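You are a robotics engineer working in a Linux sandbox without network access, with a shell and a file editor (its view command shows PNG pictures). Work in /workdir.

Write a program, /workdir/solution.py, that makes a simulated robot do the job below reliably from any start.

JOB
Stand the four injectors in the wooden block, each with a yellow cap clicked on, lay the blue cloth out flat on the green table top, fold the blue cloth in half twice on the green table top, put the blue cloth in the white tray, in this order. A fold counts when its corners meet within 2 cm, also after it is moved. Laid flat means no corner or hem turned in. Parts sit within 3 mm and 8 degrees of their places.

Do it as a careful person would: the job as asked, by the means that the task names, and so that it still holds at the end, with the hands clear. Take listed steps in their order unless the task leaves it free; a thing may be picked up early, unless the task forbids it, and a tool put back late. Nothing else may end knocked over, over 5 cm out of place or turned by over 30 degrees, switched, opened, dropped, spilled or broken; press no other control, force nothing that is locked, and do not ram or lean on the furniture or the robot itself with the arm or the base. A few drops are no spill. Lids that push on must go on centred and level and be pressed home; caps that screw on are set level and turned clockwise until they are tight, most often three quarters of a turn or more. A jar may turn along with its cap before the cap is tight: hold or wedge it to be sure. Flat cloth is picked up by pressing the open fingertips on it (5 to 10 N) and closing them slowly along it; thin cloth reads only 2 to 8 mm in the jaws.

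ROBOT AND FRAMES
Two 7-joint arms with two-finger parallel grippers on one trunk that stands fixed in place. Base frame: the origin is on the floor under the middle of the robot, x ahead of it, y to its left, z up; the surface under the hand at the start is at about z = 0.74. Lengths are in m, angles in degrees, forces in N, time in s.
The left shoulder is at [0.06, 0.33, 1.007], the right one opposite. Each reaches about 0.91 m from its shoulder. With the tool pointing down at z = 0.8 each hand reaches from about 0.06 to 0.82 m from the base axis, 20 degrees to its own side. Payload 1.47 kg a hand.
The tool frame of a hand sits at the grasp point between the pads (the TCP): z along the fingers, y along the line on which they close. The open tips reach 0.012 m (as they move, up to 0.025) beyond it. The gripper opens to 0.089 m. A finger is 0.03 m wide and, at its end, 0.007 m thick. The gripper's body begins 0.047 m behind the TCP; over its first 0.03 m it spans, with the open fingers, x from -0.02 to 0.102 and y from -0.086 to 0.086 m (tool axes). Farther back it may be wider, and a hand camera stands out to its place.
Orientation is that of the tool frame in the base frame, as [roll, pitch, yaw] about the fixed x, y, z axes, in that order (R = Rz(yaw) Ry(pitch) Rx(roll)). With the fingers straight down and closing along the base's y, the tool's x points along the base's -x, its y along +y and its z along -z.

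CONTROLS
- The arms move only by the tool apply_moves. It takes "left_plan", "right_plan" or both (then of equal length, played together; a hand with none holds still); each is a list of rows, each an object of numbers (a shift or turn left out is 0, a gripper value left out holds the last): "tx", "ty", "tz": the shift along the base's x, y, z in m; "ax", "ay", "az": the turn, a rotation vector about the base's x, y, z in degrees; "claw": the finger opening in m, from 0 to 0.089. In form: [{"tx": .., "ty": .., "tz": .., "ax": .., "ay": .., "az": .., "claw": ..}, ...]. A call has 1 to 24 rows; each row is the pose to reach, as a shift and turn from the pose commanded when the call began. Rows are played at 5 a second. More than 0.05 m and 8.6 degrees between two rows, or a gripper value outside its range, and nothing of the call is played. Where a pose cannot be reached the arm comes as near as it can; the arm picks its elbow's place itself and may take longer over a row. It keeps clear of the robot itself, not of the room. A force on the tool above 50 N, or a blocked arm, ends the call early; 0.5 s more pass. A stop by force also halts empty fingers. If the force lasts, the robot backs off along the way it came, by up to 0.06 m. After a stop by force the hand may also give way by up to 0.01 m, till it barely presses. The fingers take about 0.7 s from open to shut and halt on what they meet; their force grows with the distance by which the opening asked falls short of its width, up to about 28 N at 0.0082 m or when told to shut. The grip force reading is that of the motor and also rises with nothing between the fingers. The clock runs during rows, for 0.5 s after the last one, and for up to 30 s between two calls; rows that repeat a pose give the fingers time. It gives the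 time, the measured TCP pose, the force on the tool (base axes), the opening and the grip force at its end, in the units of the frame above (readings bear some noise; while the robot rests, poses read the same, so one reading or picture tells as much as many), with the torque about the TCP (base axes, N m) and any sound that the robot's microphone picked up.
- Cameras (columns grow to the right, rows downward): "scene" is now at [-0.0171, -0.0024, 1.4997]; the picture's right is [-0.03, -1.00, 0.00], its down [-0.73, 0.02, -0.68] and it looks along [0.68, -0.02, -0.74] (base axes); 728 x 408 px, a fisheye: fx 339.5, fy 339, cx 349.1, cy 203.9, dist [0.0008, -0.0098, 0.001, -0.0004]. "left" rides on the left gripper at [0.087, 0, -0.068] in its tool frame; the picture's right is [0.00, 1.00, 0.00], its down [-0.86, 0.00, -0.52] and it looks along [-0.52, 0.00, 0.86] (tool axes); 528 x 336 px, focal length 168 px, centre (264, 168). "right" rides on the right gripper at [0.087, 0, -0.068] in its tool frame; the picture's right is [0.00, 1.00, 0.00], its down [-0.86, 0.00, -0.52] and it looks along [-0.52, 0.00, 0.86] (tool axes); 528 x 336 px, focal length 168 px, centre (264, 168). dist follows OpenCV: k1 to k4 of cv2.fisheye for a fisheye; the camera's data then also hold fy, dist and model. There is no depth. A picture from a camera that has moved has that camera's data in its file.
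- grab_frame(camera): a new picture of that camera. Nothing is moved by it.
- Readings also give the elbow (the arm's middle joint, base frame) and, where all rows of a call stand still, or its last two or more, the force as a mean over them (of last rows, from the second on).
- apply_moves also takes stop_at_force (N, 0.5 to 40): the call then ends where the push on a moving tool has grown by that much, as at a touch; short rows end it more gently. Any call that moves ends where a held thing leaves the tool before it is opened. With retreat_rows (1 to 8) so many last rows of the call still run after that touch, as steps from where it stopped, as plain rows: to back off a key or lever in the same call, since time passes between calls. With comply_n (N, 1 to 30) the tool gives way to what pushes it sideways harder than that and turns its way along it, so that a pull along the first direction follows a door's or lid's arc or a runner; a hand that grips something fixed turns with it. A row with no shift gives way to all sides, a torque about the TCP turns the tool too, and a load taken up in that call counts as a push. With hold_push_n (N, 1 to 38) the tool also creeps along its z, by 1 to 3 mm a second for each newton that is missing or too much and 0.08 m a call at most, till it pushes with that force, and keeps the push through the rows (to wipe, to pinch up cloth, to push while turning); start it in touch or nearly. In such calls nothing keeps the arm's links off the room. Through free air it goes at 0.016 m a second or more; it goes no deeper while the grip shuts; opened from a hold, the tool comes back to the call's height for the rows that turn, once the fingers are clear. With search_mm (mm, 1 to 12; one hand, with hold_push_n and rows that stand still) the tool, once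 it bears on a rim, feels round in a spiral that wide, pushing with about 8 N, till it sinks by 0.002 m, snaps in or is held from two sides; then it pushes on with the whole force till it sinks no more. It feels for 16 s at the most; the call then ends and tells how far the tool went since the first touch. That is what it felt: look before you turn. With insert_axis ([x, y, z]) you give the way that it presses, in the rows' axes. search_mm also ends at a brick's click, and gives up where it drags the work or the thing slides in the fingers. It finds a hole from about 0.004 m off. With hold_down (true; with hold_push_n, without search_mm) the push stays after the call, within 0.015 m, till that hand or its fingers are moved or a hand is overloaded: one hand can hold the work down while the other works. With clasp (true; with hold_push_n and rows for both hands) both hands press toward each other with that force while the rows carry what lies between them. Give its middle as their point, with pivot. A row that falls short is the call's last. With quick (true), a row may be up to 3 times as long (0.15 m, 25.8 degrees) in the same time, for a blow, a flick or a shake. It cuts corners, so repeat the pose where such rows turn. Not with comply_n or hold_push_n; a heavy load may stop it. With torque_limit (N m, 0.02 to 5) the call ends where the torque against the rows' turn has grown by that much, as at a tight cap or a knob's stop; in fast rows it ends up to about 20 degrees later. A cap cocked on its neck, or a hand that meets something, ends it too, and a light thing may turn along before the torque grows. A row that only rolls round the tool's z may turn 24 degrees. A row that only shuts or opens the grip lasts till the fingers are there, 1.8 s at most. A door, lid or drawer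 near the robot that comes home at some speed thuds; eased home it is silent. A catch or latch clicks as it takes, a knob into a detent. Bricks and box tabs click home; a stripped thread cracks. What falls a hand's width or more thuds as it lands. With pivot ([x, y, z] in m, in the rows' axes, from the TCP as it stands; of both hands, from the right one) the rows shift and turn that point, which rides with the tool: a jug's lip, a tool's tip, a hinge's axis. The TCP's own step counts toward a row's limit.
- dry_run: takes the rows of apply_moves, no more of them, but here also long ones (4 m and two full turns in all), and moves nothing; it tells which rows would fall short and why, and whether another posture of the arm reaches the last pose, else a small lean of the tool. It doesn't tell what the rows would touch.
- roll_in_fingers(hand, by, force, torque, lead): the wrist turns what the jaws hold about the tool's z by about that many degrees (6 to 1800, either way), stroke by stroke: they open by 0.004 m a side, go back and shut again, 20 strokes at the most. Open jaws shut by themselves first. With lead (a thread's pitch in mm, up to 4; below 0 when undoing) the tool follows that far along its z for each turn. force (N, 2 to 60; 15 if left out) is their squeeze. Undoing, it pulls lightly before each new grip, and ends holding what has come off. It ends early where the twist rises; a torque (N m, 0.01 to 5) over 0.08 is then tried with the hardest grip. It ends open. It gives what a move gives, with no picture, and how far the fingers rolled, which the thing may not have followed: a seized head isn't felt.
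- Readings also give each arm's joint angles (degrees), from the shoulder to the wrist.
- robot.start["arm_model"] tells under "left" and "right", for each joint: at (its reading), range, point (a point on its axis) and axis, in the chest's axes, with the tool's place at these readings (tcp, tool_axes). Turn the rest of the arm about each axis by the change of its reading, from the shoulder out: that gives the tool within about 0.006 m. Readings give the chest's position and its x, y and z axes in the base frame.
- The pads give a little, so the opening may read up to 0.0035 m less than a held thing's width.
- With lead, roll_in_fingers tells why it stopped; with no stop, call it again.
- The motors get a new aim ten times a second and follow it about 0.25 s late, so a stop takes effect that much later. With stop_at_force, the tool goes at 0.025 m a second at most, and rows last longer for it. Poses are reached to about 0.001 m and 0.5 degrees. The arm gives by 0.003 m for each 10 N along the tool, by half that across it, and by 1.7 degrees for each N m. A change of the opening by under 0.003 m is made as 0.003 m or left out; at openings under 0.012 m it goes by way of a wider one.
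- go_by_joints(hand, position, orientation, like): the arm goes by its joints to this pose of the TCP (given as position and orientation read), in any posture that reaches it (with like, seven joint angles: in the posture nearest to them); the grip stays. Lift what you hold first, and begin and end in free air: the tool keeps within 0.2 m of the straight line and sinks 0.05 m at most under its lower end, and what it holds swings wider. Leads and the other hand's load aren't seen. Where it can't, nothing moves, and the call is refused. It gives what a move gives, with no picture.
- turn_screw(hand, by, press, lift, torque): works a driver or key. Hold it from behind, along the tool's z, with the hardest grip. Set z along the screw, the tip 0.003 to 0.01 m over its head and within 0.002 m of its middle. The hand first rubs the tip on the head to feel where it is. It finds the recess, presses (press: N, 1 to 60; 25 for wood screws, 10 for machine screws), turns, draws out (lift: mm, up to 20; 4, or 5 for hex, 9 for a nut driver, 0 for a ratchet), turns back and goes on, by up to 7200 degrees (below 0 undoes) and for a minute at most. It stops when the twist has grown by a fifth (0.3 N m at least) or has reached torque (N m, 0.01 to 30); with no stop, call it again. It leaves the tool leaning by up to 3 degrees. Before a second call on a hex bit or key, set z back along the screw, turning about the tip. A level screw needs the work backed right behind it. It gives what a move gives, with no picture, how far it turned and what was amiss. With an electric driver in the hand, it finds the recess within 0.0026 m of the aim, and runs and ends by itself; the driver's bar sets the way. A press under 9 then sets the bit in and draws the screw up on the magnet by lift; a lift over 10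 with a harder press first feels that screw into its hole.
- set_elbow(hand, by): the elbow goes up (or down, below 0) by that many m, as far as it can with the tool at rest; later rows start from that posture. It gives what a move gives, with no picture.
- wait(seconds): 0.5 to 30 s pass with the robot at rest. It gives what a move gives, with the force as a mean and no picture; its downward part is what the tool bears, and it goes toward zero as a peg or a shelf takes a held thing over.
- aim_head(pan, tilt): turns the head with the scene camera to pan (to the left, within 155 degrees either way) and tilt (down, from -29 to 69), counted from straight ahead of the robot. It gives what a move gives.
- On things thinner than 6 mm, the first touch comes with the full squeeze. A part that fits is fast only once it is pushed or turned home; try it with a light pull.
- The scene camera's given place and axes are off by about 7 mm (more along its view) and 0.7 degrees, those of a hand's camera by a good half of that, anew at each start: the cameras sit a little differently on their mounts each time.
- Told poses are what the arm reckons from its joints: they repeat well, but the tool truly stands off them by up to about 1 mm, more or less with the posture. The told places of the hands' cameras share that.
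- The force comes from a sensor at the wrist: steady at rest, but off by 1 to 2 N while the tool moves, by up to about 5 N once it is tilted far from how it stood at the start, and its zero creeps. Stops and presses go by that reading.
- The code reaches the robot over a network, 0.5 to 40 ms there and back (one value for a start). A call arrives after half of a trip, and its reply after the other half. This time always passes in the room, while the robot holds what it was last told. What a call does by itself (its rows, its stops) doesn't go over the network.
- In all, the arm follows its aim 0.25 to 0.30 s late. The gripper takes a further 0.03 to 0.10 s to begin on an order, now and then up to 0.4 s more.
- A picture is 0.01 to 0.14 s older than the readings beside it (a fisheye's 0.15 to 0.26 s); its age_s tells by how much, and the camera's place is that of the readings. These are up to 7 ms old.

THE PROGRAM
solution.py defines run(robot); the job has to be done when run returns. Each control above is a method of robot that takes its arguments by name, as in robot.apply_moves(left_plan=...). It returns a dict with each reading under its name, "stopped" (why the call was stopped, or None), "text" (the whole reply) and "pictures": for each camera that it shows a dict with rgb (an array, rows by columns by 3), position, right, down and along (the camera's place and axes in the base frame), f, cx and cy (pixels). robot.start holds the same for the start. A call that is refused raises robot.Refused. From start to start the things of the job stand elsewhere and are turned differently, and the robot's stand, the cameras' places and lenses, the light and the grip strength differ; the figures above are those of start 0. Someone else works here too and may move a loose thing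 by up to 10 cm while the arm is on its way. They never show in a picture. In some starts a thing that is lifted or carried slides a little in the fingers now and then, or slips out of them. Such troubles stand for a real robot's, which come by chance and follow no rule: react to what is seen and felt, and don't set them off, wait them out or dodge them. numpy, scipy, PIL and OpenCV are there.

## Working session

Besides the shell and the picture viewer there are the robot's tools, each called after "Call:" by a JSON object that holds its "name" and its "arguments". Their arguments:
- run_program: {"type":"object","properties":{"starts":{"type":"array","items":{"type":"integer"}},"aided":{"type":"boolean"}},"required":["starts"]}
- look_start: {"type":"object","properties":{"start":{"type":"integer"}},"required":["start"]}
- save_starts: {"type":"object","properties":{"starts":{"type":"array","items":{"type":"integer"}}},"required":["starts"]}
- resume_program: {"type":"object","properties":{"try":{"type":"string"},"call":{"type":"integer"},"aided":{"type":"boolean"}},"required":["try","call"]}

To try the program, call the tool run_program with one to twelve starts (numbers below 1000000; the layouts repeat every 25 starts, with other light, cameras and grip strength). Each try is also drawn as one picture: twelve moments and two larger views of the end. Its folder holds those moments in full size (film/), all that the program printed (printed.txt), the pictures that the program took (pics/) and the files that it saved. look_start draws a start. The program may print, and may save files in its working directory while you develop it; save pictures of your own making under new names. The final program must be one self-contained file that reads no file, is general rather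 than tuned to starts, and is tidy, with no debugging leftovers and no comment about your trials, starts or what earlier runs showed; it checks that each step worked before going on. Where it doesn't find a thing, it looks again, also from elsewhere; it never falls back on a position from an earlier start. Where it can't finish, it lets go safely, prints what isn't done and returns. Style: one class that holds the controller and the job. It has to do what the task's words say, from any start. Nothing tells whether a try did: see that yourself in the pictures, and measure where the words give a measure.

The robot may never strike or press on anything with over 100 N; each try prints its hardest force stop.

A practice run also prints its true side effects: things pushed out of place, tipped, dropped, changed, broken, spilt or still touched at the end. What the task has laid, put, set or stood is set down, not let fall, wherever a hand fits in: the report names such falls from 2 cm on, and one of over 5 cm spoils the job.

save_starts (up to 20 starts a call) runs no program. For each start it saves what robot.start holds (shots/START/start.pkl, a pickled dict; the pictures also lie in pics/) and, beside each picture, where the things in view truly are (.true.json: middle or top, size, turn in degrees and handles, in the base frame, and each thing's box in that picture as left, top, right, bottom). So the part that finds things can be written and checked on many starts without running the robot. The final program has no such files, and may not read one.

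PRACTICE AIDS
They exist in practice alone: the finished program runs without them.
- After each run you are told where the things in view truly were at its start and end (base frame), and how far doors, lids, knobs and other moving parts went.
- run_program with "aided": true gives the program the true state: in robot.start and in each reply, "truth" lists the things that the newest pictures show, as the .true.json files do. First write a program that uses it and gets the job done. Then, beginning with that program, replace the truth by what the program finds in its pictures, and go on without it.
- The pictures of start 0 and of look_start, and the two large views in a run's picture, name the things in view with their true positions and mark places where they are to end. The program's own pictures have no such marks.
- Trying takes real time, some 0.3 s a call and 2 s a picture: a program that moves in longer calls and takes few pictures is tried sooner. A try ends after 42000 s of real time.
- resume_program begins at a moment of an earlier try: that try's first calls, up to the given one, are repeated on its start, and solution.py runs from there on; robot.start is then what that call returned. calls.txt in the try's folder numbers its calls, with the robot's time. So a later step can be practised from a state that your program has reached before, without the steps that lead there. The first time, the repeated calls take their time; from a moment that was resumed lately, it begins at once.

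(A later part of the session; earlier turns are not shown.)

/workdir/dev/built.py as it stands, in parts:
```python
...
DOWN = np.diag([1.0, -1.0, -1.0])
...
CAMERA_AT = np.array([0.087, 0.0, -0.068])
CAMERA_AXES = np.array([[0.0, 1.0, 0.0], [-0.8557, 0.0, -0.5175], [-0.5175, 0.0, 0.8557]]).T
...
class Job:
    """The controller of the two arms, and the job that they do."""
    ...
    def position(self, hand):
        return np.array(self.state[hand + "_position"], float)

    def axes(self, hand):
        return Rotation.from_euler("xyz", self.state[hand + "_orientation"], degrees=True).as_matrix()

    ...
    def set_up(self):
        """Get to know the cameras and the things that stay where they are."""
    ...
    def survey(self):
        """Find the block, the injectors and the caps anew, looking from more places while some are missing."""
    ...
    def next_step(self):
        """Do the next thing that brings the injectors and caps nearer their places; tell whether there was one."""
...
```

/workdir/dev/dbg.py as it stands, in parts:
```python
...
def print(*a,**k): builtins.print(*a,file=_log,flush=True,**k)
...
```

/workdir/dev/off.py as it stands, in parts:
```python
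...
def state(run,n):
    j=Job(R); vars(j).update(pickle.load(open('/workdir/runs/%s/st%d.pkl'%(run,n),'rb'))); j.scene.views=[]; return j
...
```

View /workdir/runs/159_start18/film.png

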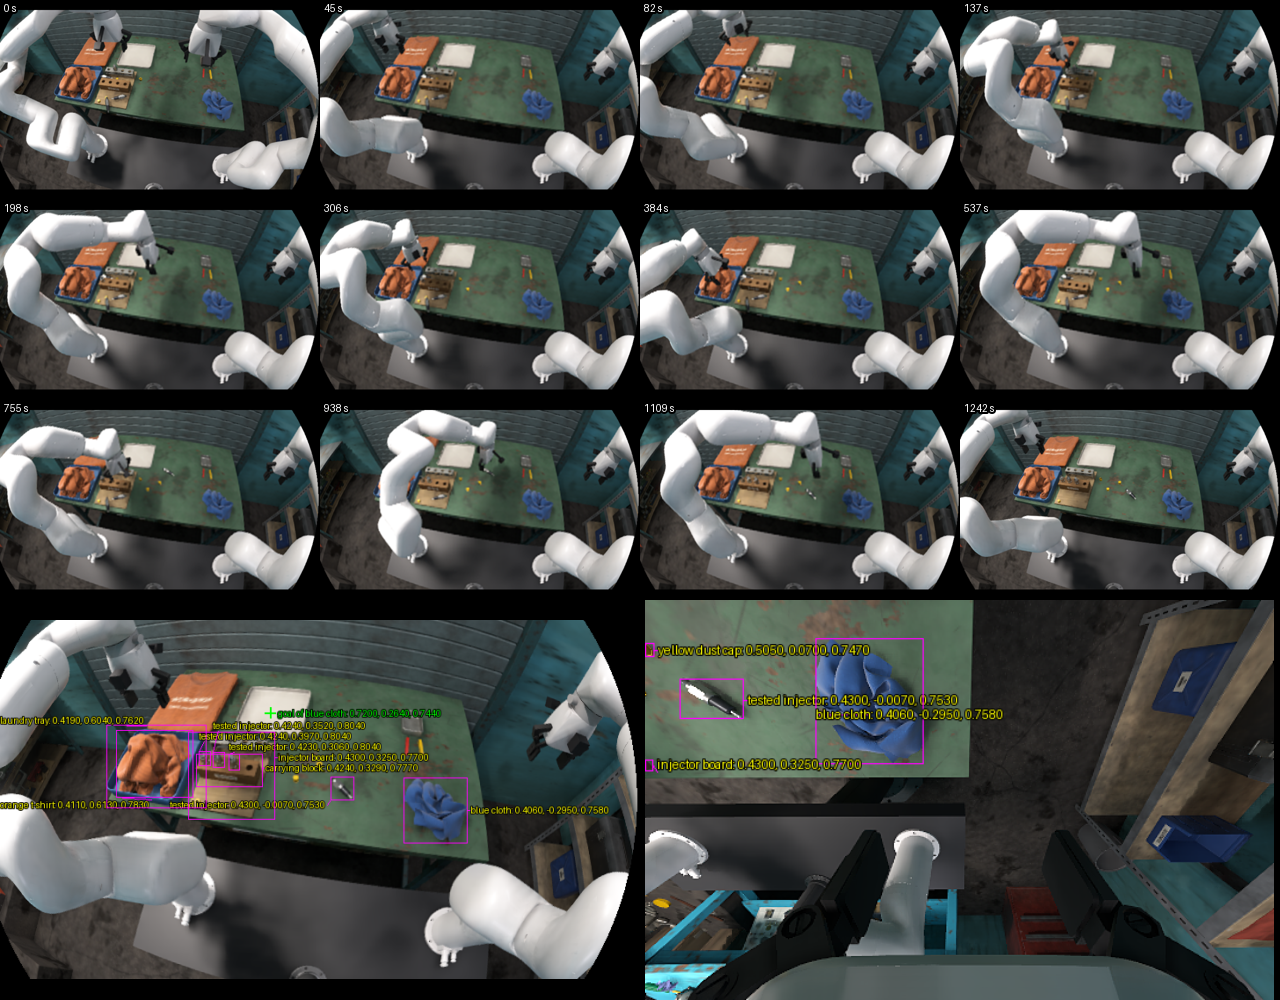

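View /workdir/runs/159_start20/film.png

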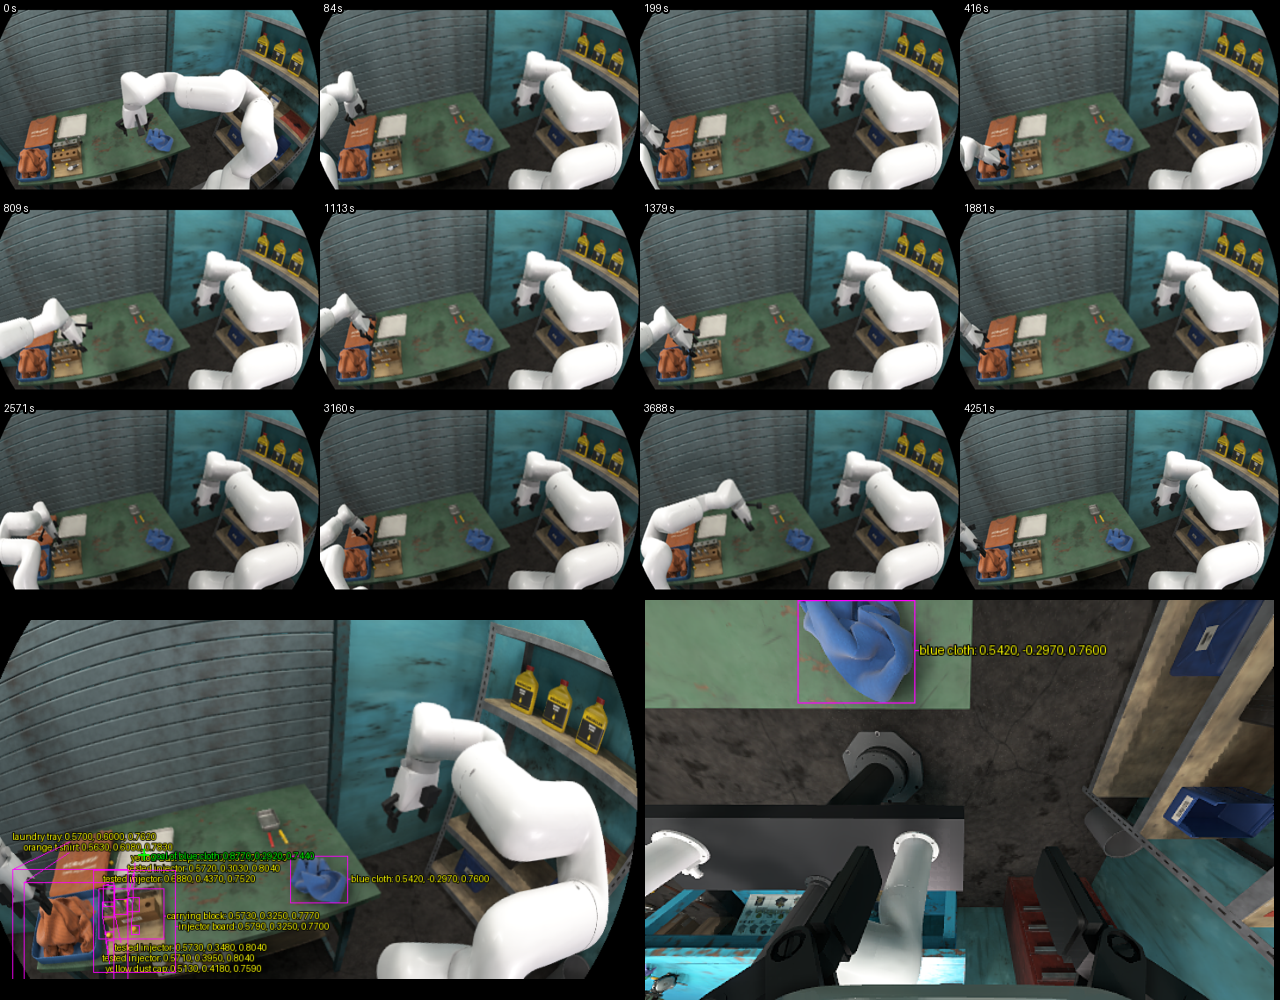

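```bash
cd /workdir; cat dev/03_shapes.py dev/04_finding.py
```

```text
# ---------------------------------------------------------------------- shapes

# Round things as stacked cylinders (from, to, radius) along an axis that points up when they stand.
PROFILES = {"injector": np.array([(-45, -30, 3.5), (-30, -1.5, 9.5), (-1.5, 29, 12), (29, 35, 8), (35, 45, 6)]) / 1000,
            "cap": np.array([(-7, 7, 8.5)]) / 1000}
SIZES = {"block": (0.054, 0.184, 0.050), "rack": (0.0365, 0.182, 0.048), "board": (0.270, 0.200, 0.012),
         "tray": (0.235, 0.235, 0.022), "basket": (0.264, 0.290, 0.045)}
RACK_ON_BOARD = 0.090
HOLES = np.array([0.069, 0.023, -0.023, -0.069])
HOLE_RADIUS = 0.010


def make_box(top, yaw, size):
    """An upright box, given by the middle of its top."""
    half = np.asarray(size, float) / 2
    return Record(top=np.asarray(top, float), yaw=yaw, half=half, place=top - half * UP, turn=spin(UP * np.radians(yaw)))


def make_thing(kind, place, axis, seat=("loose", 0)):
    return Record(kind=kind, place=np.asarray(place, float), axis=unit(axis), seat=seat,
                  misfit=9.0, seen=False, sound=False, sure=0.0, cost=0.0, examined=False)


def holes_of(box):
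    return box.top + np.outer(HOLES, box.turn[:, 1])


def rack_parts(rack):
    """The two plates of the rack as one slab, and its two end walls."""
    depth, length, height = 2 * rack.half
    return [make_box(rack.top, rack.yaw, (depth, length, 0.024))] + [
        make_box(rack.top + rack.turn[:, 1] * side * (length / 2 - 0.002), rack.yaw, (depth, 0.004, height)) for side in (1, -1)]


def tray_walls(tray):
    return [make_box(tray.top + heading(tray.yaw + turn) * (tray.half[0] - 0.004), tray.yaw + turn, (0.008, *2 * tray.half[1:]))
            for turn in range(0, 360, 90)]


def box_distance(box, points):
    x, y, z = np.moveaxis(np.abs((points - box.place) @ box.turn) - box.half, -1, 0)
    return np.sqrt(x.clip(0) ** 2 + y.clip(0) ** 2 + z.clip(0) ** 2) + np.minimum(np.maximum(np.maximum(x, y), z), 0)


def thing_distance(thing, points):
    offset = points - thing.place
    along = offset @ thing.axis
    across = np.sqrt(np.maximum(offset ** 2 @ np.ones(3) - along ** 2, 0))
    nearest = np.inf
    for low, high, radius in PROFILES[thing.kind]:
        ends, side = np.maximum(low - along, along - high), across - radius
        nearest = np.minimum(nearest, np.sqrt(ends.clip(0) ** 2 + side.clip(0) ** 2) + np.minimum(np.maximum(ends, side), 0))
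    return nearest


def depth_below(kind, rise):
    """How far a thing reaches below its middle when its axis has this upward part."""
    low, high, radius = PROFILES[kind].T
    rise = np.asarray(rise, float)[..., None]
    return (np.maximum(-low * rise, -high * rise) + radius * np.sqrt(np.maximum(1 - rise ** 2, 0))).max(axis=-1)


def frame_of(axis):
    """Axes whose third is the given one and whose first is level."""
    level = unit(np.cross(UP, axis)) if abs(axis[2]) < 0.999 else unit(np.cross([0.0, 1.0, 0.0], axis))
    return np.column_stack([level, np.cross(axis, level), axis])


def skin_of(thing):
    """Points on the surface of a thing."""
    ring = np.array([heading(angle) for angle in range(0, 360, 45)])
    local = [ring * radius + UP * along for low, high, radius in PROFILES[thing.kind] for along in np.linspace(low, high, 3)]
    return thing.place + np.vstack(local) @ frame_of(thing.axis).T


def entry_depth(box, origin, directions):
    """How far rays run before they enter a box; infinite for those that miss it."""
    start, slope = (origin - box.place) @ box.turn, directions @ box.turn + 1e-9
    one, two = (-box.half - start) / slope, (box.half - start) / slope
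    enter, leave = np.minimum(one, two).max(axis=-1), np.maximum(one, two).min(axis=-1)
    return np.where((enter < leave) & (enter > 0), enter, np.inf)


def outline_distance(thing, origin, directions):
    """How far rays of unit length pass outside a thing (below 0: through it)."""
    offset = thing.place - origin
    miss = directions * (directions @ offset)[:, None] - offset
    facing = directions @ thing.axis
    sine = np.sqrt(np.maximum(1 - facing ** 2, 1e-6))
    along = miss @ thing.axis / sine
    across = np.sqrt(np.maximum((miss ** 2).sum(axis=1) - along ** 2, 0))
    angles = np.radians([0, 12, 28, 48, 69, 90])[:, None]
    girth = np.sqrt((np.cos(angles) * facing) ** 2 + np.sin(angles) ** 2)
    nearest = np.inf
    for low, high, radius in PROFILES[thing.kind]:
        past = np.maximum(low * sine - along, along - high * sine)
        nearest = np.minimum(nearest, (past * np.cos(angles) + across * np.sin(angles) - radius * girth).max(axis=0))
    return nearest


# ---------------------------------------------------------------------- finding things

def ramp(value, low, high):
    return np.clip((value - low) / (high - low), 0, 1)


def enclosed(mask):
    return (ndimage.binary_fill_holes(mask) & ~mask).astype(np.float32)


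def read_colours(view):
    """Give a view a map for each colour that tells things apart."""
    red, blue = tints(cv2.GaussianBlur(view.rgb, (0, 0), 0.6))
    view.light = view.rgb.mean(axis=-1)
    grey = np.exp(-(red ** 2 + blue ** 2) / 0.15 ** 2)
    yellow = ramp(-blue - red, 0.25, 0.45) * ramp(-blue, 0.3, 0.42) * ramp(red, -0.16, -0.06) * ramp(view.light, 10, 20)
    view.maps = {"injector": ramp(grey, 0.15, 0.6) * (1 - ramp(-red - blue, 0.09, 0.2) * ramp(-red, -0.02, 0.04)),
                 "cap": np.maximum(cv2.morphologyEx(yellow, cv2.MORPH_CLOSE, np.ones((3, 3))), enclosed(yellow > 0.5)),
                 "steel": ramp(grey, 0.15, 0.6) * ramp(view.light, 55, 85),
                 "wood": np.exp(-((red - 0.3) ** 2 + (blue + 0.37) ** 2) / 0.17 ** 2) * ramp(view.light, 35, 60),
                 "blue": ramp(blue, 0.08, 0.2) * ramp(-red, 0.05, 0.15),
                 "cloth": ramp(blue, -0.05, 0.3) * ramp(-red, 0.03, 0.12),
                 "gaudy": np.maximum(yellow, ramp(red, 0.6, 0.9)),
                 "green": is_green(view.rgb).astype(np.float32)}
    return view


def evidence(views, colour, places):
    """How much of a colour the views show at these places, and how many of them see each."""
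    total = count = 0.0
    for view in views:
        pixels = project(view, places)
        seen = sample(view.free, pixels)
        total, count = total + seen * sample(view.maps[colour], pixels), count + seen
    return total / np.maximum(count, 0.5), count


def box_pattern(name, places):
    """Weights for the colour at places on the level of a box's top, in the box's axes."""
    half = np.array(SIZES[name][:2]) / 2
    beyond = (np.abs(places[..., :2]) - half).max(axis=-1)
    parts = [((beyond < 0) & (beyond > (-0.012 if name == "basket" else -1)), 1.0), ((beyond > 0) & (beyond < 0.012), -0.6)]
    if name in ("block", "rack"):
        hole = np.hypot(places[..., :1], places[..., 1:2] - HOLES).min(axis=-1) < HOLE_RADIUS
        parts = [(parts[0][0] & ~hole, 1.0), parts[1], (hole, -0.6 if name == "block" else -0.1)]
    return sum(mask * weight / mask.sum() for mask, weight in parts).astype(np.float32)


def fit_edges(views, name, box):
    """The box moved till the outline of its top lies on edges of the pictures, and how clear these edges are."""
    run = np.linspace(-0.85, 0.85, 24)
    sides = [(normal, np.roll(normal, 1)) for normal in np.array([(1, 0), (-1, 0), (0, 1), (0, -1)], float)]
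    points = [at((normal + part * along) * box.half[:2], 0) for normal, along in sides for part in run]
    normals = [at(normal, 0) for normal, _ in sides for _ in run]
    if name in ("block", "rack"):
        for hole, angle in product(HOLES, range(0, 360, 30)):
            points.append([0, hole, 0] + heading(angle) * HOLE_RADIUS)
            normals.append(heading(angle))
    points, normals = np.array(points), np.array(normals)

    def moved(change):
        return make_box(box.top + at(change, 0) * 0.001, box.yaw + change[2] * 0.5, 2 * box.half)

    def dullness(change, reach):
        trial = moved(change)
        pairs = trial.top + np.stack([points + normals * reach, points - normals * reach]) @ trial.turn.T
        total = count = 0.0
        for view in views:
            pixels = project(view, pairs)
            (outer, inner), seen = sample(view.rgb, pixels), sample(view.free, pixels).min(axis=0)
            contrast = np.linalg.norm(outer - inner, axis=1) / (np.linalg.norm(outer + inner, axis=1) + 40)
            total, count = total + seen @ np.sqrt(contrast), count + seen.sum()
        return -total / max(count, len(points) / 2)

    change = np.zeros(3)
    for reach, stride in ((0.003, 2.5), (0.001, 0.8)):
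        simplex = change + np.vstack([np.zeros(3), np.eye(3) * stride])
        fit = minimize(dullness, change, args=(reach,), method="Nelder-Mead",
                       options={"initial_simplex": simplex, "xatol": 0.05, "fatol": 1e-3})
        change = fit.x
    return moved(change), -fit.fun + np.mean([dullness(change + off, 0.001) for off in ([5, 5, 0], [-5, -5, 0])])


def find_box(views, name, middle, reach, turns=range(-90, 90, 4)):
    """The box of this name whose top lies on the level of the middle and within reach of it, with its scores."""
    colour = {"block": "wood", "rack": "steel", "tray": "steel", "basket": "blue"}[name]
    step = 0.002 if name in ("block", "rack") else 0.004
    radius = np.hypot(*SIZES[name][:2]) / 2 + 0.015
    grid, patch = level_grid(middle, np.add(reach, radius), step), level_grid(np.zeros(3), radius, step)
    shown, best = evidence(views, colour, grid)[0].astype(np.float32), (-np.inf, None)
    for yaw in turns:
        score = cv2.matchTemplate(shown, box_pattern(name, patch @ spin(UP * np.radians(yaw))), cv2.TM_CCORR)
        if score.max() > best[0]:
            row, column = np.add(np.unravel_index(np.argmax(score), score.shape), len(patch) // 2)
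            best = (float(score.max()), make_box(grid[row, column], yaw, SIZES[name]))
    box, clearness = fit_edges(views, name, best[1])
    box.match, box.clearness = best[0], clearness
    return box


def table_edges(views, middle):
    """The lines (normal and offset) that bound the green top in front and on the right."""
    grid = level_grid(middle, (0.55, 0.9), 0.004)
    green = ndimage.binary_opening(evidence(views, "green", grid)[0] > 0.45, iterations=2)
    labels, count = ndimage.label(green)
    if count == 0:
        raise Trouble("the green table top is not in view")
    largest = green & (np.bincount(labels[green])[labels] > 150)
    corners = cv2.boxPoints(cv2.minAreaRect(grid[largest][:, :2].astype(np.float32))).astype(float)
    normals = np.array([unit(a + b - 2 * corners.mean(axis=0)) for a, b in zip(corners, np.roll(corners, 1, axis=0))])
    return np.column_stack([normals, (normals * corners).sum(axis=1)])[normals.sum(axis=1) < 0]


def inside_by(edges, places):
    """How far places lie inside the table's edges."""
    return (edges[:, 2] - np.asarray(places)[..., :2] @ edges[:, :2].T).min(axis=-1)


def prepare(view, scene):
    """Work out for each pixel how far it can see, and whether an injector would stand out there."""
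    directions = rays(view, np.dstack(np.indices(view.free.shape)[::-1]))
    view.directions = directions / np.linalg.norm(directions, axis=-1, keepdims=True)
    depths = {name: entry_depth(make_box(box.top + UP * 0.001, box.yaw, 2 * box.half + 0.003), view.place, view.directions)
              for name, box in scene.boxes.items() if name != "board"}
    rack = scene.boxes["rack"]
    solid = [entry_depth(box, view.place, view.directions) for box in (scene.boxes["board"], *rack_parts(rack))]
    view.depth = np.minimum.reduce([depths["block"], depths["basket"], *solid]).clip(0, 9).astype(np.float32)
    ground = view.place + directions * (scene.table - view.place[2]) / np.minimum(directions[..., 2:], -1e-3)
    plain = np.isinf(depths["rack"]) & np.isinf(depths["tray"]) & (inside_by(scene.edges, ground) > 0.008)
    view.telling = {"injector": view.free & plain, "cap": view.free.copy()}


def window(view, thing, margin):
    """The rows and columns of the pixels that pass near a thing, and how far outside it they pass."""
    pixels = project(view, skin_of(thing))
    spare = margin * view.f / max((thing.place - view.place) @ view.axes[:, 2], 0.05) + 1
    low = np.clip(pixels.min(axis=0) - spare, 0, view.free.shape[::-1]).astype(int)
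    high = np.clip(pixels.max(axis=0) + spare + 1, 0, view.free.shape[::-1]).astype(int)
    rows, columns = np.mgrid[low[1]:high[1], low[0]:high[0]].reshape(2, -1)
    outside = outline_distance(thing, view.place, view.directions[rows, columns])
    return rows[outside < margin], columns[outside < margin], outside[outside < margin]


def claim(views, thing):
    """Take the pixels of a known thing out of the search for others."""
    for view in views:
        rows, columns, _ = window(view, thing, 0.002)
        for kind, telling in view.telling.items():
            telling[rows, columns] &= (view.maps[kind][rows, columns] > 0.5) & (kind != thing.kind)


def fit_outline(views, thing, vary, count, doubt=lambda trial: ()):
    """The thing, changed by vary, whose outline agrees best with its colour in the views and leaves the least doubt."""
    patches = []
    for view in views:
        rows, columns, _ = window(view, thing, 0.007)
        distance = np.linalg.norm(thing.place - view.place)
        use = view.telling[thing.kind][rows, columns] & (view.depth[rows, columns] > distance - 0.008)
        if use.sum() > 10:
            patches.append((view.place, view.directions[rows[use], columns[use]], 0.45 * distance / view.f,
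                            view.maps[thing.kind][rows[use], columns[use]]))
    if not patches:
        return make_thing(thing.kind, thing.place, thing.axis)
    shown = np.concatenate([patch[3] for patch in patches])

    def drawn(change):
        trial = vary(thing, change)
        return np.concatenate([0.5 - 0.5 * np.tanh(outline_distance(trial, origin, directions) / (2 * blur))
                               for origin, directions, blur, _ in patches])

    fit = least_squares(lambda change: np.r_[drawn(change - 10) - shown, 0.05 * (change - 10), doubt(vary(thing, change - 10))],
                        np.full(count, 10.0), diff_step=0.02, ftol=1e-3, xtol=1e-3, max_nfev=15)
    model = drawn(fit.x - 10)
    fitted = vary(thing, fit.x - 10)
    fitted.misfit = ((model - shown) ** 2).sum() / max(model.sum(), 1.0)
    fitted.seen = model.sum() > 60
    fitted.sound = fitted.seen and model @ shown > 0.75 * (model @ model) and fitted.misfit < 0.42
    return fitted


def freely(thing, change):
    frame = frame_of(thing.axis)
    return make_thing(thing.kind, thing.place + change[:3] * 0.001, thing.axis + frame[:, :2] @ change[3:] * 0.03)


def on_its_level(thing, change):
    return make_thing(thing.kind, thing.place + at(change, 0) * 0.001, spin(UP * change[2] * 0.1) @ thing.axis)


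def best_guess(views, scene, origin, direction):
    """The injector on a ray that agrees best with the views."""
    axes = np.array([heading(turn) * np.cos(rise) + UP * np.sin(rise) for rise in np.radians([-30, -15, -3, 8, 22, 37, 52, 66, 79, 90])
                     for turn in np.linspace(0, 360, max(int(40 * np.cos(rise)), 1), endpoint=False)])
    spots = origin + np.outer((scene.table + np.arange(0.012, 0.125, 0.006) - origin[2]) / direction[2], direction)
    places = spots[:, None, None] - np.arange(-0.02, 0.031, 0.008)[:, None, None] * axes
    axes = np.broadcast_to(axes, places.shape).reshape(-1, 3)
    places = places.reshape(-1, 3)
    height = places[:, 2] - depth_below("injector", axes[:, 2]) - scene.table
    perched = (axes[:, 2] > 0.85) & (box_distance(scene.boxes["block"], places - 0.04 * axes) < 0.003)
    keep = (height > -0.005) & ((height < 0.018) | perched)
    places, axes = places[keep], axes[keep]
    marks = np.array([(along, 0, 1) for along in (-41, -33, 33, 41)] + [(along, side, 1) for along in (-24, -12, 0, 12, 24) for side in (-6, 6)]
                     + [(along, side, -0.5) for along in (-36, -18, 0, 18, 36) for side in (-17, 17)] + [(-53, 0, -1), (53, 0, -1)])
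    total = np.zeros(len(places))
    for view in views:
        sight = places - view.place
        distance = np.linalg.norm(sight, axis=1, keepdims=True)
        across = np.cross(axes, sight / distance)
        sine = np.linalg.norm(across, axis=1, keepdims=True) + 1e-6
        pixels = project(view, places[:, None] + 0.001 * (marks[:, :1] * axes[:, None] + marks[:, 1:2] * (across / sine)[:, None]))
        told = sample(view.telling["injector"], pixels) * (sample(view.depth, pixels) > distance - 0.012)
        grey, steel = sample(view.maps["injector"], pixels), sample(view.maps["steel"], pixels)
        told[:, -2:] *= sine > 0.4
        total += (told * np.where(marks[:, 2] > 0, 2 * grey - 1, marks[:, 2] * grey)).sum(axis=1)
        total += ((told * (2 * steel - grey))[:, 4:14] @ np.sign(marks[4:14, 0])) * 0.3 * sine[:, 0]
    best = np.argmax(total)
    return make_thing("injector", places[best], axes[best])


def supports(scene, place):
    """The levels on which a thing at this place may rest."""
    board = scene.boxes["board"]
    beyond = (np.abs((place - board.top) @ board.turn) - board.half)[:2].max()
    return [level for level, fits in ((scene.table, beyond > -0.004), (board.top[2], beyond < 0.004)) if fits]


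def sheen(views, injector):
    """How much brighter an injector's steel body looks than its dark nut; below 0 it is fitted end for end."""
    points, total, count = injector.place + np.outer([0.007, 0.014, 0.021, -0.009, -0.016, -0.023], injector.axis), 0.0, 0.05
    for view in views:
        pixels = project(view, points)
        seen = sample(view.free, pixels) * (sample(view.depth, pixels) > np.linalg.norm(points - view.place, axis=1) - 0.005)
        total, count = total + seen * np.log((sample(cv2.blur(view.light, (5, 5)), pixels) + 10) / 120), count + seen
    return total[:3].sum() / count[:3].sum() - total[3:].sum() / count[3:].sum()


def contacts(scene, injector):
    """How far an injector's nozzle and its body are from touching the table or a box; below 0 they are sunk in."""
    along, radius = np.array([(-41.5, 3.5), (-35, 3.5), *product(range(-26, -2, 5), [9.5]), *product(range(2, 27, 4), [12])]).T / 1000
    points = injector.place + np.outer(along, injector.axis)
    solid = [box for name, box in scene.boxes.items() if name != "rack"] + rack_parts(scene.boxes["rack"])
    gaps = np.min([points[:, 2] - scene.table] + [box_distance(box, points) for box in solid], axis=0) - radius
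    return np.array([gaps[:2].min(), gaps[2:].min()])


def fit_leaning(views, scene, guess):
    """The injector near a guess that stands on its nozzle and leans on a box."""
    def doubt(trial):
        gaps = contacts(scene, trial)
        return 4000 * np.minimum(gaps, 0.004 * np.tanh(gaps / 0.004))

    top, axes = guess.place + 0.035 * guess.axis, [guess.axis] + [unit(guess.axis + 0.3 * heading(turn)) for turn in range(0, 360, 90)]
    fits = [fit_outline(views, make_thing("injector", top - 0.035 * axis, axis), freely, 5, doubt) for axis in axes]
    found = min((fit_outline(views, fit, freely, 5, doubt) for fit in fits), key=lambda fit: fit.misfit + 0.005 * np.abs(doubt(fit)).sum())
    found.sound = found.sound or guess.sound and found.misfit < 0.42
    return found


def fit_lying(views, scene, guess):
    """The injector near a guess that lies flat on the table or the board."""
    eye = min((view.place for view in views), key=lambda place: np.linalg.norm(place - guess.place))
    starts = [eye + (guess.place - eye) * (level + 0.0124 - eye[2]) / (guess.place[2] - eye[2]) for level in supports(scene, guess.place)]
    return min((fit_outline(views, make_thing("injector", start, guess.axis * [1, 1, 0]), on_its_level, 3) for start in starts),
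               key=lambda fit: fit.misfit)


def fit_injector(views, scene, guess):
    """The injector near a guess, either way round, held to what it lies or leans on."""
    rough = fit_outline(views, guess, freely, 5)
    fits = [fit_outline(views, make_thing("injector", rough.place, axis), freely, 5) for axis in (rough.axis, -rough.axis) if axis[2] > -0.8]
    found = min(fits, key=lambda fit: fit.misfit - 0.1 * sheen(views, fit))
    gaps = found.place[2] - depth_below("injector", found.axis[2]) - np.array(supports(scene, found.place))
    propped = min(box_distance(box, skin_of(found)).min() for box in scene.boxes.values()) < 0.01
    unreal = gaps.max() < -0.005 or gaps.min() > 0.005 and not propped
    resting = [fit_lying(views, scene, found)] if unreal or abs(found.axis[2]) < 0.17 else []
    resting += [fit_leaning(views, scene, found)] if propped and found.axis[2] > 0.45 and gaps.min() < 0.02 else []
    best = min(resting, key=lambda fit: fit.misfit, default=found)
    if unreal or best.misfit < 1.25 * found.misfit + (0.1 if best.axis[2] > 0.45 else 0.03):
        found = best
    shine = evidence(views, "steel", found.place + np.outer([0.004, 0.012, 0.02, 0.028], found.axis))[0].max()
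    found.sound = found.sound and shine > 0.3 and inside_by(scene.edges, found.place) > 0
    return found


def fit_cap(views, spots):
    """The cap near one of these spots, standing, upside down or on its side."""
    fits = [fit_outline(views, make_thing("cap", at(spot, level + depth_below("cap", axis[2])), axis), on_its_level, 3)
            for spot, level in spots for axis in (UP, heading(0), heading(60), heading(120))]
    cap = min(fits, key=lambda fit: fit.misfit)
    frame = frame_of(cap.axis)[:, :2].T
    ring = np.array([heading(angle)[:2] for angle in range(0, 360, 45)]) @ frame
    shade = {}
    for end in (1, -1):
        face, votes = cap.place + end * 0.007 * cap.axis, [(0.0, 0.02)]
        for view in views:
            sight = view.place - face
            facing, (bore, rim) = end * unit(sight) @ cap.axis, project(view, face + np.stack([ring * 0.003, ring * 0.0072]))
            if facing > 0.25 and sample(view.free, bore).min() > 0.9 and sample(view.depth, bore).min() > np.linalg.norm(sight):
                darker = 1 - sample(view.light, bore).mean() / max(np.median(sample(view.light, rim)), 1.0)
                votes.append((darker - 0.15, facing ** 2 * (0.15 / np.linalg.norm(sight)) ** 2))
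        shade[end] = np.dot(*np.transpose(votes))
    cap.sure = abs(shade[1] - shade[-1])
    if shade[1] > shade[-1]:
        cap.axis = -cap.axis
    return cap


def find_loose(views, scene, kind, wanted):
    """Things of a kind that lie or stand about, found by explaining the thickest patches of their colour."""
    found, spent = [], [np.zeros(view.free.shape, np.uint8) for view in views]
    for _ in range(wanted + 8):
        seeds = []
        for view, used in zip(views, spent):
            reach = (scene.table + 0.015 - view.place[2]) / np.minimum(view.directions[..., 2], -1e-3)
            ground = view.place + view.directions * reach[..., None]
            open_ground = (np.abs(ground[..., :2] - scene.area[0]) < scene.area[1]).all(axis=-1) & (view.depth > reach - 0.06)
            patch = (cv2.blur(view.maps[kind], (3, 3)) > 0.5) & view.telling[kind] & open_ground & (used == 0)
            thickness = cv2.distanceTransform(patch.astype(np.uint8), cv2.DIST_L2, 3) * reach.clip(0, 0.4) / view.f
            seeds.append((thickness.max(), np.unravel_index(np.argmax(thickness), thickness.shape)))
        index = int(np.argmax([seed[0] for seed in seeds]))
        view, (thickness, (row, column)) = views[index], seeds[index]
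        if len(found) == wanted or thickness < (0.005 if kind == "injector" else 0.003):
            break
        cv2.circle(spent[index], (int(column), int(row)), 12, 1, -1)
        if kind == "injector":
            thing = fit_injector(views, scene, best_guess(views, scene, view.place, view.directions[row, column]))
        else:
            spots = [(on_level(view, [column, row], level + 0.008), level) for level in (scene.table, scene.boxes["board"].top[2])]
            spots = [(spot, level) for spot, level in spots if level in supports(scene, spot)] or spots
            thing = fit_cap(views, spots)
        if DEBUG > 1: print('   try', kind, thing.place, thing.axis, 'mis %.2f' % thing.misfit, thing.sound, index, row, column)
        if thing.sound and (np.abs(thing.place[:2] - scene.area[0]) < scene.area[1]).all():
            found.append(thing)
            claim(views, thing)
    return found


def clutter(views, hole):
    """How uneven the top looks round a hole in the views that see it best: an injector in it always hides some."""
    ring = np.array([heading(angle) * radius for angle in range(0, 360, 15) for radius in (0.0125, 0.015)])
    spreads = []
    for view in views:
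        pixels = project(view, hole + ring)
        if sample(view.free, pixels).min() > 0.9 and unit(view.place - hole)[2] < 0.99:
            colours = np.log(sample(view.rgb, pixels) + 10)
            spreads.append(np.quantile(np.linalg.norm(colours - np.median(colours, axis=0), axis=1), 0.85))
    return float(np.mean(sorted(spreads)[:2])) if spreads else np.inf
```

```bash
cd /workdir; cat runs/159_start18/pics/670_left.json; echo; sed -n 1,45p dev/02_pictures.py | cut -c1-170
```

```text
{"position": [0.5512, 0.0767, 0.9914], "right": [-1.0, 0.0012, 0.0057], "down": [0.0013, 0.9999, 0.0178], "along": [-0.0057, 0.0178, -0.9998], "f": 167.5, "cx": 264.0, "cy": 168.0, "age_s": 0.037}

# ---------------------------------------------------------------------- pictures

@lru_cache(maxsize=None)
def gripper_mask():
    """The pixels of a hand's picture that its own open gripper leaves free."""
    mask = np.ones((336, 528), np.uint8)
    outline = np.array([(0, 336), (0, 300), (85, 285), (128, 232), (168, 197), (198, 197), (206, 232), (180, 275)])
    cv2.fillPoly(mask, [np.vstack([outline, (outline * [-1, 1] + [528, 0])[::-1]]).astype(np.int32)], 0)
    return mask > 0


def make_view(picture, error, gain=1.0):
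    """A picture with its camera's place and axes corrected by the error of the mount."""
    told = np.array([picture["right"], picture["down"], picture["along"]], float).T
    rgb = np.minimum(np.asarray(picture["rgb"], np.float32) * gain, 255 * np.min(gain))
    return Record(picture=picture, rgb=rgb, free=gripper_mask(),
                  place=np.asarray(picture["position"], float) + told @ error[:3], axes=told @ spin(error[3:]),
                  f=picture["f"], centre=np.array([picture["cx"], picture["cy"]]) - 0.5)


def project(view, points):
    local = (np.asarray(points) - view.place) @ view.axes
    return view.centre + view.f * local[..., :2] / np.maximum(local[..., 2:], 1e-3)


def rays(view, pixels):
    flat = (np.asarray(pixels, float) - view.centre) / view.f
    return np.concatenate([flat, np.ones_like(flat[..., :1])], axis=-1) @ view.axes.T


def on_level(view, pixels, z):
    """Where the rays through these pixels meet the level z."""
    ray = rays(view, pixels)
    return view.place + ray * (z - view.place[2]) / np.minimum(ray[..., 2:], -1e-3)


def sample(image, pixels):
    """An image's values at these pixels, 0 outside it."""
    grid = np.asarray(pixels, np.float32)
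    flat = grid if grid.ndim == 3 else grid.reshape(1, -1, 2)
    values = cv2.remap(image.astype(np.float32, copy=False), flat, None, cv2.INTER_LINEAR)
    return values.reshape(grid.shape[:-1] + image.shape[2:])
```

```bash
cd /workdir; cat > dev/rp.py <<'E'
import sys,glob,json,os,pickle,re,copy
src=''.join(open(p).read() for p in sorted(glob.glob('/workdir/dev/[0-9][0-9]_*.py')))
DEBUG=1
exec(src)
np.set_printoptions(precision=4,suppress=True,linewidth=200,legacy='1.25')
MODEL=pickle.load(open(sorted(glob.glob('/workdir/shots/*/start.pkl'))[0],'rb'))
def load(f):
    d=json.load(open(f[:-3]+'json')); d={k:np.array(v) if isinstance(v,list) else v for k,v in d.items()}; d['rgb']=cv2.imread(f)[...,::-1]; return d
class Stop(Exception): pass
class Rp(Job):
    def __init__(s,run):
        Job.__init__(s,Record(start=dict(MODEL),Refused=Stop)); s.run=run
        s.files=sorted((f for f in glob.glob('/workdir/runs/%s/pics/*.png'%run) if not os.path.basename(f).startswith('000')),key=lambda f:int(os.path.basename(f).split('_')[0])); s.i=0; s.n=0
    def setpose(s,hand,p,a):
        s.state[hand+'_position']=list(p); s.state[hand+'_orientation']=list(Rotation.from_matrix(a).as_euler('xyz',degrees=True))
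    def call(s,name,**k):
        if name=='grab_frame':
            p=load(s.files[s.i]); assert k['camera'] in s.files[s.i],(k,s.files[s.i]); s.i+=1; s.n=s.i
            a=np.array([p['right'],p['down'],p['along']]).T@CAMERA_AXES.T; old=s.position(k['camera']); s.setpose(k['camera'],p['position']-a@CAMERA_AT,a)
            if np.linalg.norm(old-s.position(k['camera']))>0.01 and s.i>16: print('   (pic %d off %.3f)'%(s.i-1,np.linalg.norm(old-s.position(k['camera']))))
            return dict(pictures={k['camera']:p})
        return dict(stopped=None)
    def travel(s,hand,goal,opening=None,held=None):
        s.setpose(hand,*goal)
        if opening is not None: s.state[hand+'_gripper_width']=opening
        return True
    def creep(s,*a): raise Stop('creep')
    def setup(s):
        f='/tmp/setup_%s.pkl'%s.run
        if not os.path.exists(f):
            s.set_up(); pickle.dump((s.mounts,s.gains,s.scene,s.i),open(f,'wb'))
        s.mounts,s.gains,s.scene,s.i=pickle.load(open(f,'rb')); return s
    def surveys(s):
        b=s.scene.boxes['board']; P=np.array([json.load(open(f[:-3]+'json'))['position'] for f in s.files]); Y=((P-b.top)@b.turn)[:,1]
        E=np.array([-.41,-.3,-.17,-.04,.07,.05])
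        return [i for i in range(16,len(P)-5) if min(np.abs(Y[i:i+6]-E).max(),np.abs(Y[i:i+6]-E[::-1]).max())<0.012]
    def goto(s,i):
        s.i=i-1; s.call('grab_frame',camera='left'); s.survey(); s.show()
    def show(s):
        print('#%d'%s.i,len(s.scene.views),'views blk',s.scene.boxes['block'].top,'bsk',s.scene.boxes['basket'].top,[(t.kind[0],)+t.seat for t in s.scene.things if t.seat[0]!='loose'])
        for t in s.scene.things:
            if t.seat[0]=='loose': print('    ',t.kind,t.place,t.axis,'%.2f'%t.misfit)
    def plan(s,thing,goals,scene=None):
        p=Job.plan(s,thing,goals,scene)
        print('  plan',thing.kind,thing.place,goals[0].seat if goals else None,'room',s.least_room,'future' if scene else '', None if p is None else 'c%.1f along %.3f E%d %s'%(p.cost,p.hold.along,p.hold.endwise,Rotation.from_matrix(p.axes@DOWN).as_euler('ZYX',degrees=True).round()))
        return p
E
cat > /tmp/r1.py <<'E'
exec(open('/workdir/dev/rp.py').read())
j=Rp(sys.argv[1]).setup(); S=j.surveys(); print(S)
for k in map(int,sys.argv[2:]):
    j.goto(S[k])
    try: print('step',j.next_step())
    except (Stop,IndexError) as e: print('stop',e)
E
(python3 /tmp/r1.py 159_start18 -4 -3 -1 > /tmp/o18.txt 2>&1 &  python3 /tmp/r1.py 159_start20 0 -2 > /tmp/o20.txt 2>&1; wait); python3 /tmp/r1.py 159_start23 0 -1 > /tmp/o23.txt 2>&1; for s in 18 20 23; do echo == $s; grep -v '(pic' /tmp/o$s.txt | cut -c1-220; done
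```

```text
== 18
cal right [-0.004   0.0055  0.0032 -0.0047  0.0003  0.0002]
cal left [-0.0021 -0.0024 -0.0009  0.0003  0.006   0.0095]
[16, 24, 34, 44, 52, 60, 69, 75, 85, 96, 107, 118, 127, 138, 149]
#124 6 views blk [0.4237 0.3286 0.802 ] bsk [0.4197 0.5967 0.785 ] [('i', 'block', 0), ('i', 'block', 1), ('i', 'block', 2)]
     injector [0.3507 0.279  0.7644] [ 0.458  -0.8889  0.    ] 0.15
     cap [0.4437 0.1313 0.747 ] [0. 0. 1.] 0.19
     cap [0.5105 0.1898 0.7485] [-0.3236 -0.9462 -0.    ] 0.21
     cap [0.5052 0.0706 0.747 ] [0. 0. 1.] 0.19
     cap [0.3105 0.3948 0.759 ] [0. 0. 1.] 0.08
  plan injector [0.3507 0.279  0.7644] ('loose', 0) room 0.0028 future c1.8 along -0.020 E0 [-63.  10.  -0.]
  plan cap [0.5105 0.1898 0.7485] ('loose', 0) room 0.0028 future c0.8 along 0.000 E0 [71. 10.  0.]
  plan cap [0.3105 0.3948 0.759 ] ('loose', 0) room 0.0028 future c1.3 along 0.000 E0 [30. 20.  0.]
  plan injector [0.3517 0.2786 0.7644] ('block', 3) room 0.0028  None
  plan injector [0.3517 0.2786 0.7644] ('loose', 0) room 0.0028  c1.8 along -0.020 E0 [-63.  10.  -0.]
stop creep
#138 11 views blk [0.4236 0.3289 0.802 ] bsk [0.4197 0.5967 0.785 ] [('i', 'block', 0), ('i', 'block', 1), ('i', 'block', 2)]
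     cap [0.3105 0.3949 0.759 ] [0. 0. 1.] 0.11
     cap [0.4438 0.1311 0.747 ] [0. 0. 1.] 0.19
     cap [0.5103 0.1895 0.747 ] [-0. -0. -1.] 0.20
     cap [0.5051 0.0708 0.747 ] [0. 0. 1.] 0.23
  plan cap [0.3105 0.3949 0.759 ] ('loose', 0) room 0.0028 future c1.3 along 0.000 E0 [30. 20.  0.]
  plan cap [0.5103 0.1895 0.747 ] ('loose', 0) room 0.0028 future c0.4 along 0.000 E0 [-30.  10.   0.]
step False
#160 11 views blk [0.4235 0.3289 0.802 ] bsk [0.4197 0.5967 0.785 ] [('i', 'block', 0), ('i', 'block', 1), ('i', 'block', 2)]
     cap [0.3106 0.3948 0.759 ] [0. 0. 1.] 0.12
     cap [0.444  0.1313 0.747 ] [0. 0. 1.] 0.19
     cap [0.5102 0.1895 0.747 ] [-0. -0. -1.] 0.21
     cap [0.505  0.0709 0.747 ] [0. 0. 1.] 0.21
  plan cap [0.3106 0.3948 0.759 ] ('loose', 0) room 0.0028 future c1.3 along 0.000 E0 [30. 20.  0.]
  plan cap [0.5102 0.1895 0.747 ] ('loose', 0) room 0.0028 future c0.4 along 0.000 E0 [-30.  10.   0.]
step False
== 20
cal right [ 0.0005 -0.0032  0.0014  0.0028 -0.0006 -0.0027]
cal left [ 0.0009 -0.     -0.0054  0.0103  0.0013 -0.0016]
[16, 29, 43, 57, 68, 82, 96, 110, 124, 138, 152, 166, 180, 194, 208, 222, 236, 250, 264, 278, 292, 306, 320, 334, 348, 362, 376, 390, 404, 418, 432, 446, 460, 474, 488, 502, 516, 530, 544, 558, 572, 586, 600, 614, 628, 6
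#27 11 views blk [0.5722 0.3244 0.802 ] bsk [0.571 0.599 0.785] [('i', 'rack', 2)]
     injector [0.4897 0.2793 0.7644] [-0.2257  0.9742  0.    ] 0.14
     injector [0.6805 0.2185 0.7867] [ 0.0138 -0.0597  0.9981] 0.26
     injector [0.6881 0.4379 0.7524] [0.9998 0.0177 0.    ] 0.12
     cap [0.641  0.3531 0.759 ] [0. 0. 1.] 0.12
     cap [0.513  0.4181 0.759 ] [0. 0. 1.] 0.13
     cap [0.521  0.3232 0.759 ] [0. 0. 1.] 0.06
  plan injector [0.4897 0.2793 0.7644] ('loose', 0) room 0.0028 future c0.6 along 0.019 E0 [-77.  10.  -0.]
  plan injector [0.6881 0.4379 0.7524] ('loose', 0) room 0.0028 future c3.7 along 0.038 E0 [  1.   0. -15.]
  plan cap [0.641  0.3531 0.759 ] ('loose', 0) room 0.0028 future c1.0 along 0.000 E0 [0. 0. 0.]
  plan cap [0.513  0.4181 0.759 ] ('loose', 0) room 0.0028 future c0.4 along 0.000 E0 [ 0. 10.  0.]
  plan cap [0.521  0.3232 0.759 ] ('loose', 0) room 0.0028 future c0.4 along 0.000 E0 [ 0. 10.  0.]
  refit injector [ 0.0002 -0.0016 -0.0021] [ 0.0401 -0.0294  0.9988] mis 0.29 sure 0.00 False
step True
#695 11 views blk [0.5726 0.3246 0.802 ] bsk [0.571 0.599 0.785] [('i', 'block', 0), ('i', 'block', 1), ('i', 'block', 2)]
     injector [0.6883 0.4371 0.7524] [0.9995 0.0316 0.    ] 0.11
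     cap [0.6403 0.3529 0.759 ] [0. 0. 1.] 0.12
     cap [0.5124 0.4183 0.759 ] [0. 0. 1.] 0.14
     cap [0.5201 0.3233 0.759 ] [0. 0. 1.] 0.05
  plan injector [0.6883 0.4371 0.7524] ('loose', 0) room 0.0028 future c1.6 along 0.007 E1 [92.  0.  4.]
  plan cap [0.6403 0.3529 0.759 ] ('loose', 0) room 0.0028 future c1.0 along 0.000 E0 [0. 0. 0.]
  plan cap [0.5124 0.4183 0.759 ] ('loose', 0) room 0.0028 future c0.4 along 0.000 E0 [ 0. 10.  0.]
  plan cap [0.5201 0.3233 0.759 ] ('loose', 0) room 0.0028 future c0.4 along 0.000 E0 [ 0. 10.  0.]
  plan injector [0.6888 0.4369 0.7524] ('block', 3) room 0.0028  None
  plan injector [0.6888 0.4369 0.7524] ('loose', 0) room 0.0028  c1.5 along 0.007 E1 [92.  0.  4.]
  hover [-0.0044 -0.0028  0.    ] mis 0.33 False
stop creep
== 23
cal right [-0.0028  0.0013 -0.0042  0.0009 -0.0048  0.0004]
cal left [ 0.0004 -0.0017 -0.0055  0.0053 -0.0115 -0.0027]
[16, 26, 34, 42, 50, 58, 67, 78, 86, 94]
#22 6 views blk [0.5691 0.3748 0.802 ] bsk [0.5694 0.6492 0.785 ] [('i', 'rack', 1), ('i', 'rack', 3)]
     injector [0.6298 0.3544 0.7823] [-0.7618 -0.0536  0.6455] 0.11
     injector [0.6743 0.4884 0.7524] [0.9967 0.0813 0.    ] 0.10
     cap [0.4347 0.3488 0.747 ] [0. 0. 1.] 0.11
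     cap [0.4693 0.2378 0.747 ] [-0. -0. -1.] 0.09
     cap [0.4552 0.3951 0.759 ] [0. 0. 1.] 0.09
     cap [0.4351 0.453  0.7485] [ 0.8625 -0.506  -0.    ] 0.14
  plan injector [0.6298 0.3544 0.7823] ('loose', 0) room 0.0028 future c0.9 along 0.012 E0 [ 4. 20.  0.]
  plan injector [0.6743 0.4884 0.7524] ('loose', 0) room 0.0028 future None
  plan cap [0.4347 0.3488 0.747 ] ('loose', 0) room 0.0028 future c0.8 along 0.000 E0 [ 0. 10.  0.]
  plan cap [0.4693 0.2378 0.747 ] ('loose', 0) room 0.0028 future c0.4 along 0.000 E0 [-15.  10.   0.]
  plan cap [0.4552 0.3951 0.759 ] ('loose', 0) room 0.0028 future c0.5 along 0.000 E0 [45. 10.  0.]
  plan cap [0.4351 0.453  0.7485] ('loose', 0) room 0.0028 future None
  plan injector [0.6739 0.4879 0.7524] ('loose', 0) room 0.0028  None
  refit cap [ 0.0008 -0.0001 -0.0015] [0. 0. 1.] mis 0.16 sure 0.19 True
  plan cap [0.4358 0.4528 0.747 ] ('loose', 0) room 0.0028  c0.9 along 0.000 E0 [ 0. 10.  0.]
stop creep
#100 6 views blk [0.5144 0.3751 0.802 ] bsk [0.5694 0.6492 0.785 ] [('i', 'block', 0), ('i', 'block', 1), ('i', 'block', 2)]
     injector [0.6759 0.4875 0.7524] [0.9976 0.0693 0.    ] 0.10
     cap [0.4347 0.3488 0.747 ] [0. 0. 1.] 0.11
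     cap [0.4692 0.2375 0.747 ] [-0. -0. -1.] 0.09
     cap [0.455  0.3951 0.759 ] [0. 0. 1.] 0.09
     cap [0.5947 0.18   0.747 ] [0. 0. 1.] 0.14
  plan injector [0.6759 0.4875 0.7524] ('loose', 0) room 0.0028 future None
  plan cap [0.4347 0.3488 0.747 ] ('loose', 0) room 0.0028 future c4.4 along 0.000 E0 [165.   0.   0.]
  plan cap [0.4692 0.2375 0.747 ] ('loose', 0) room 0.0028 future c0.5 along 0.000 E0 [-30.  10.   0.]
  plan cap [0.455  0.3951 0.759 ] ('loose', 0) room 0.0028 future c0.4 along 0.000 E0 [ 0. 10.  0.]
  plan injector [0.6749 0.4875 0.7524] ('block', 3) room 0.0028  None
  plan injector [0.6749 0.4875 0.7524] ('loose', 0) room 0.0028  None
  slide basket [-0.0004  0.04    0.    ] 0.02 [0.5708 0.5073 0.799 ]
stop creep
```

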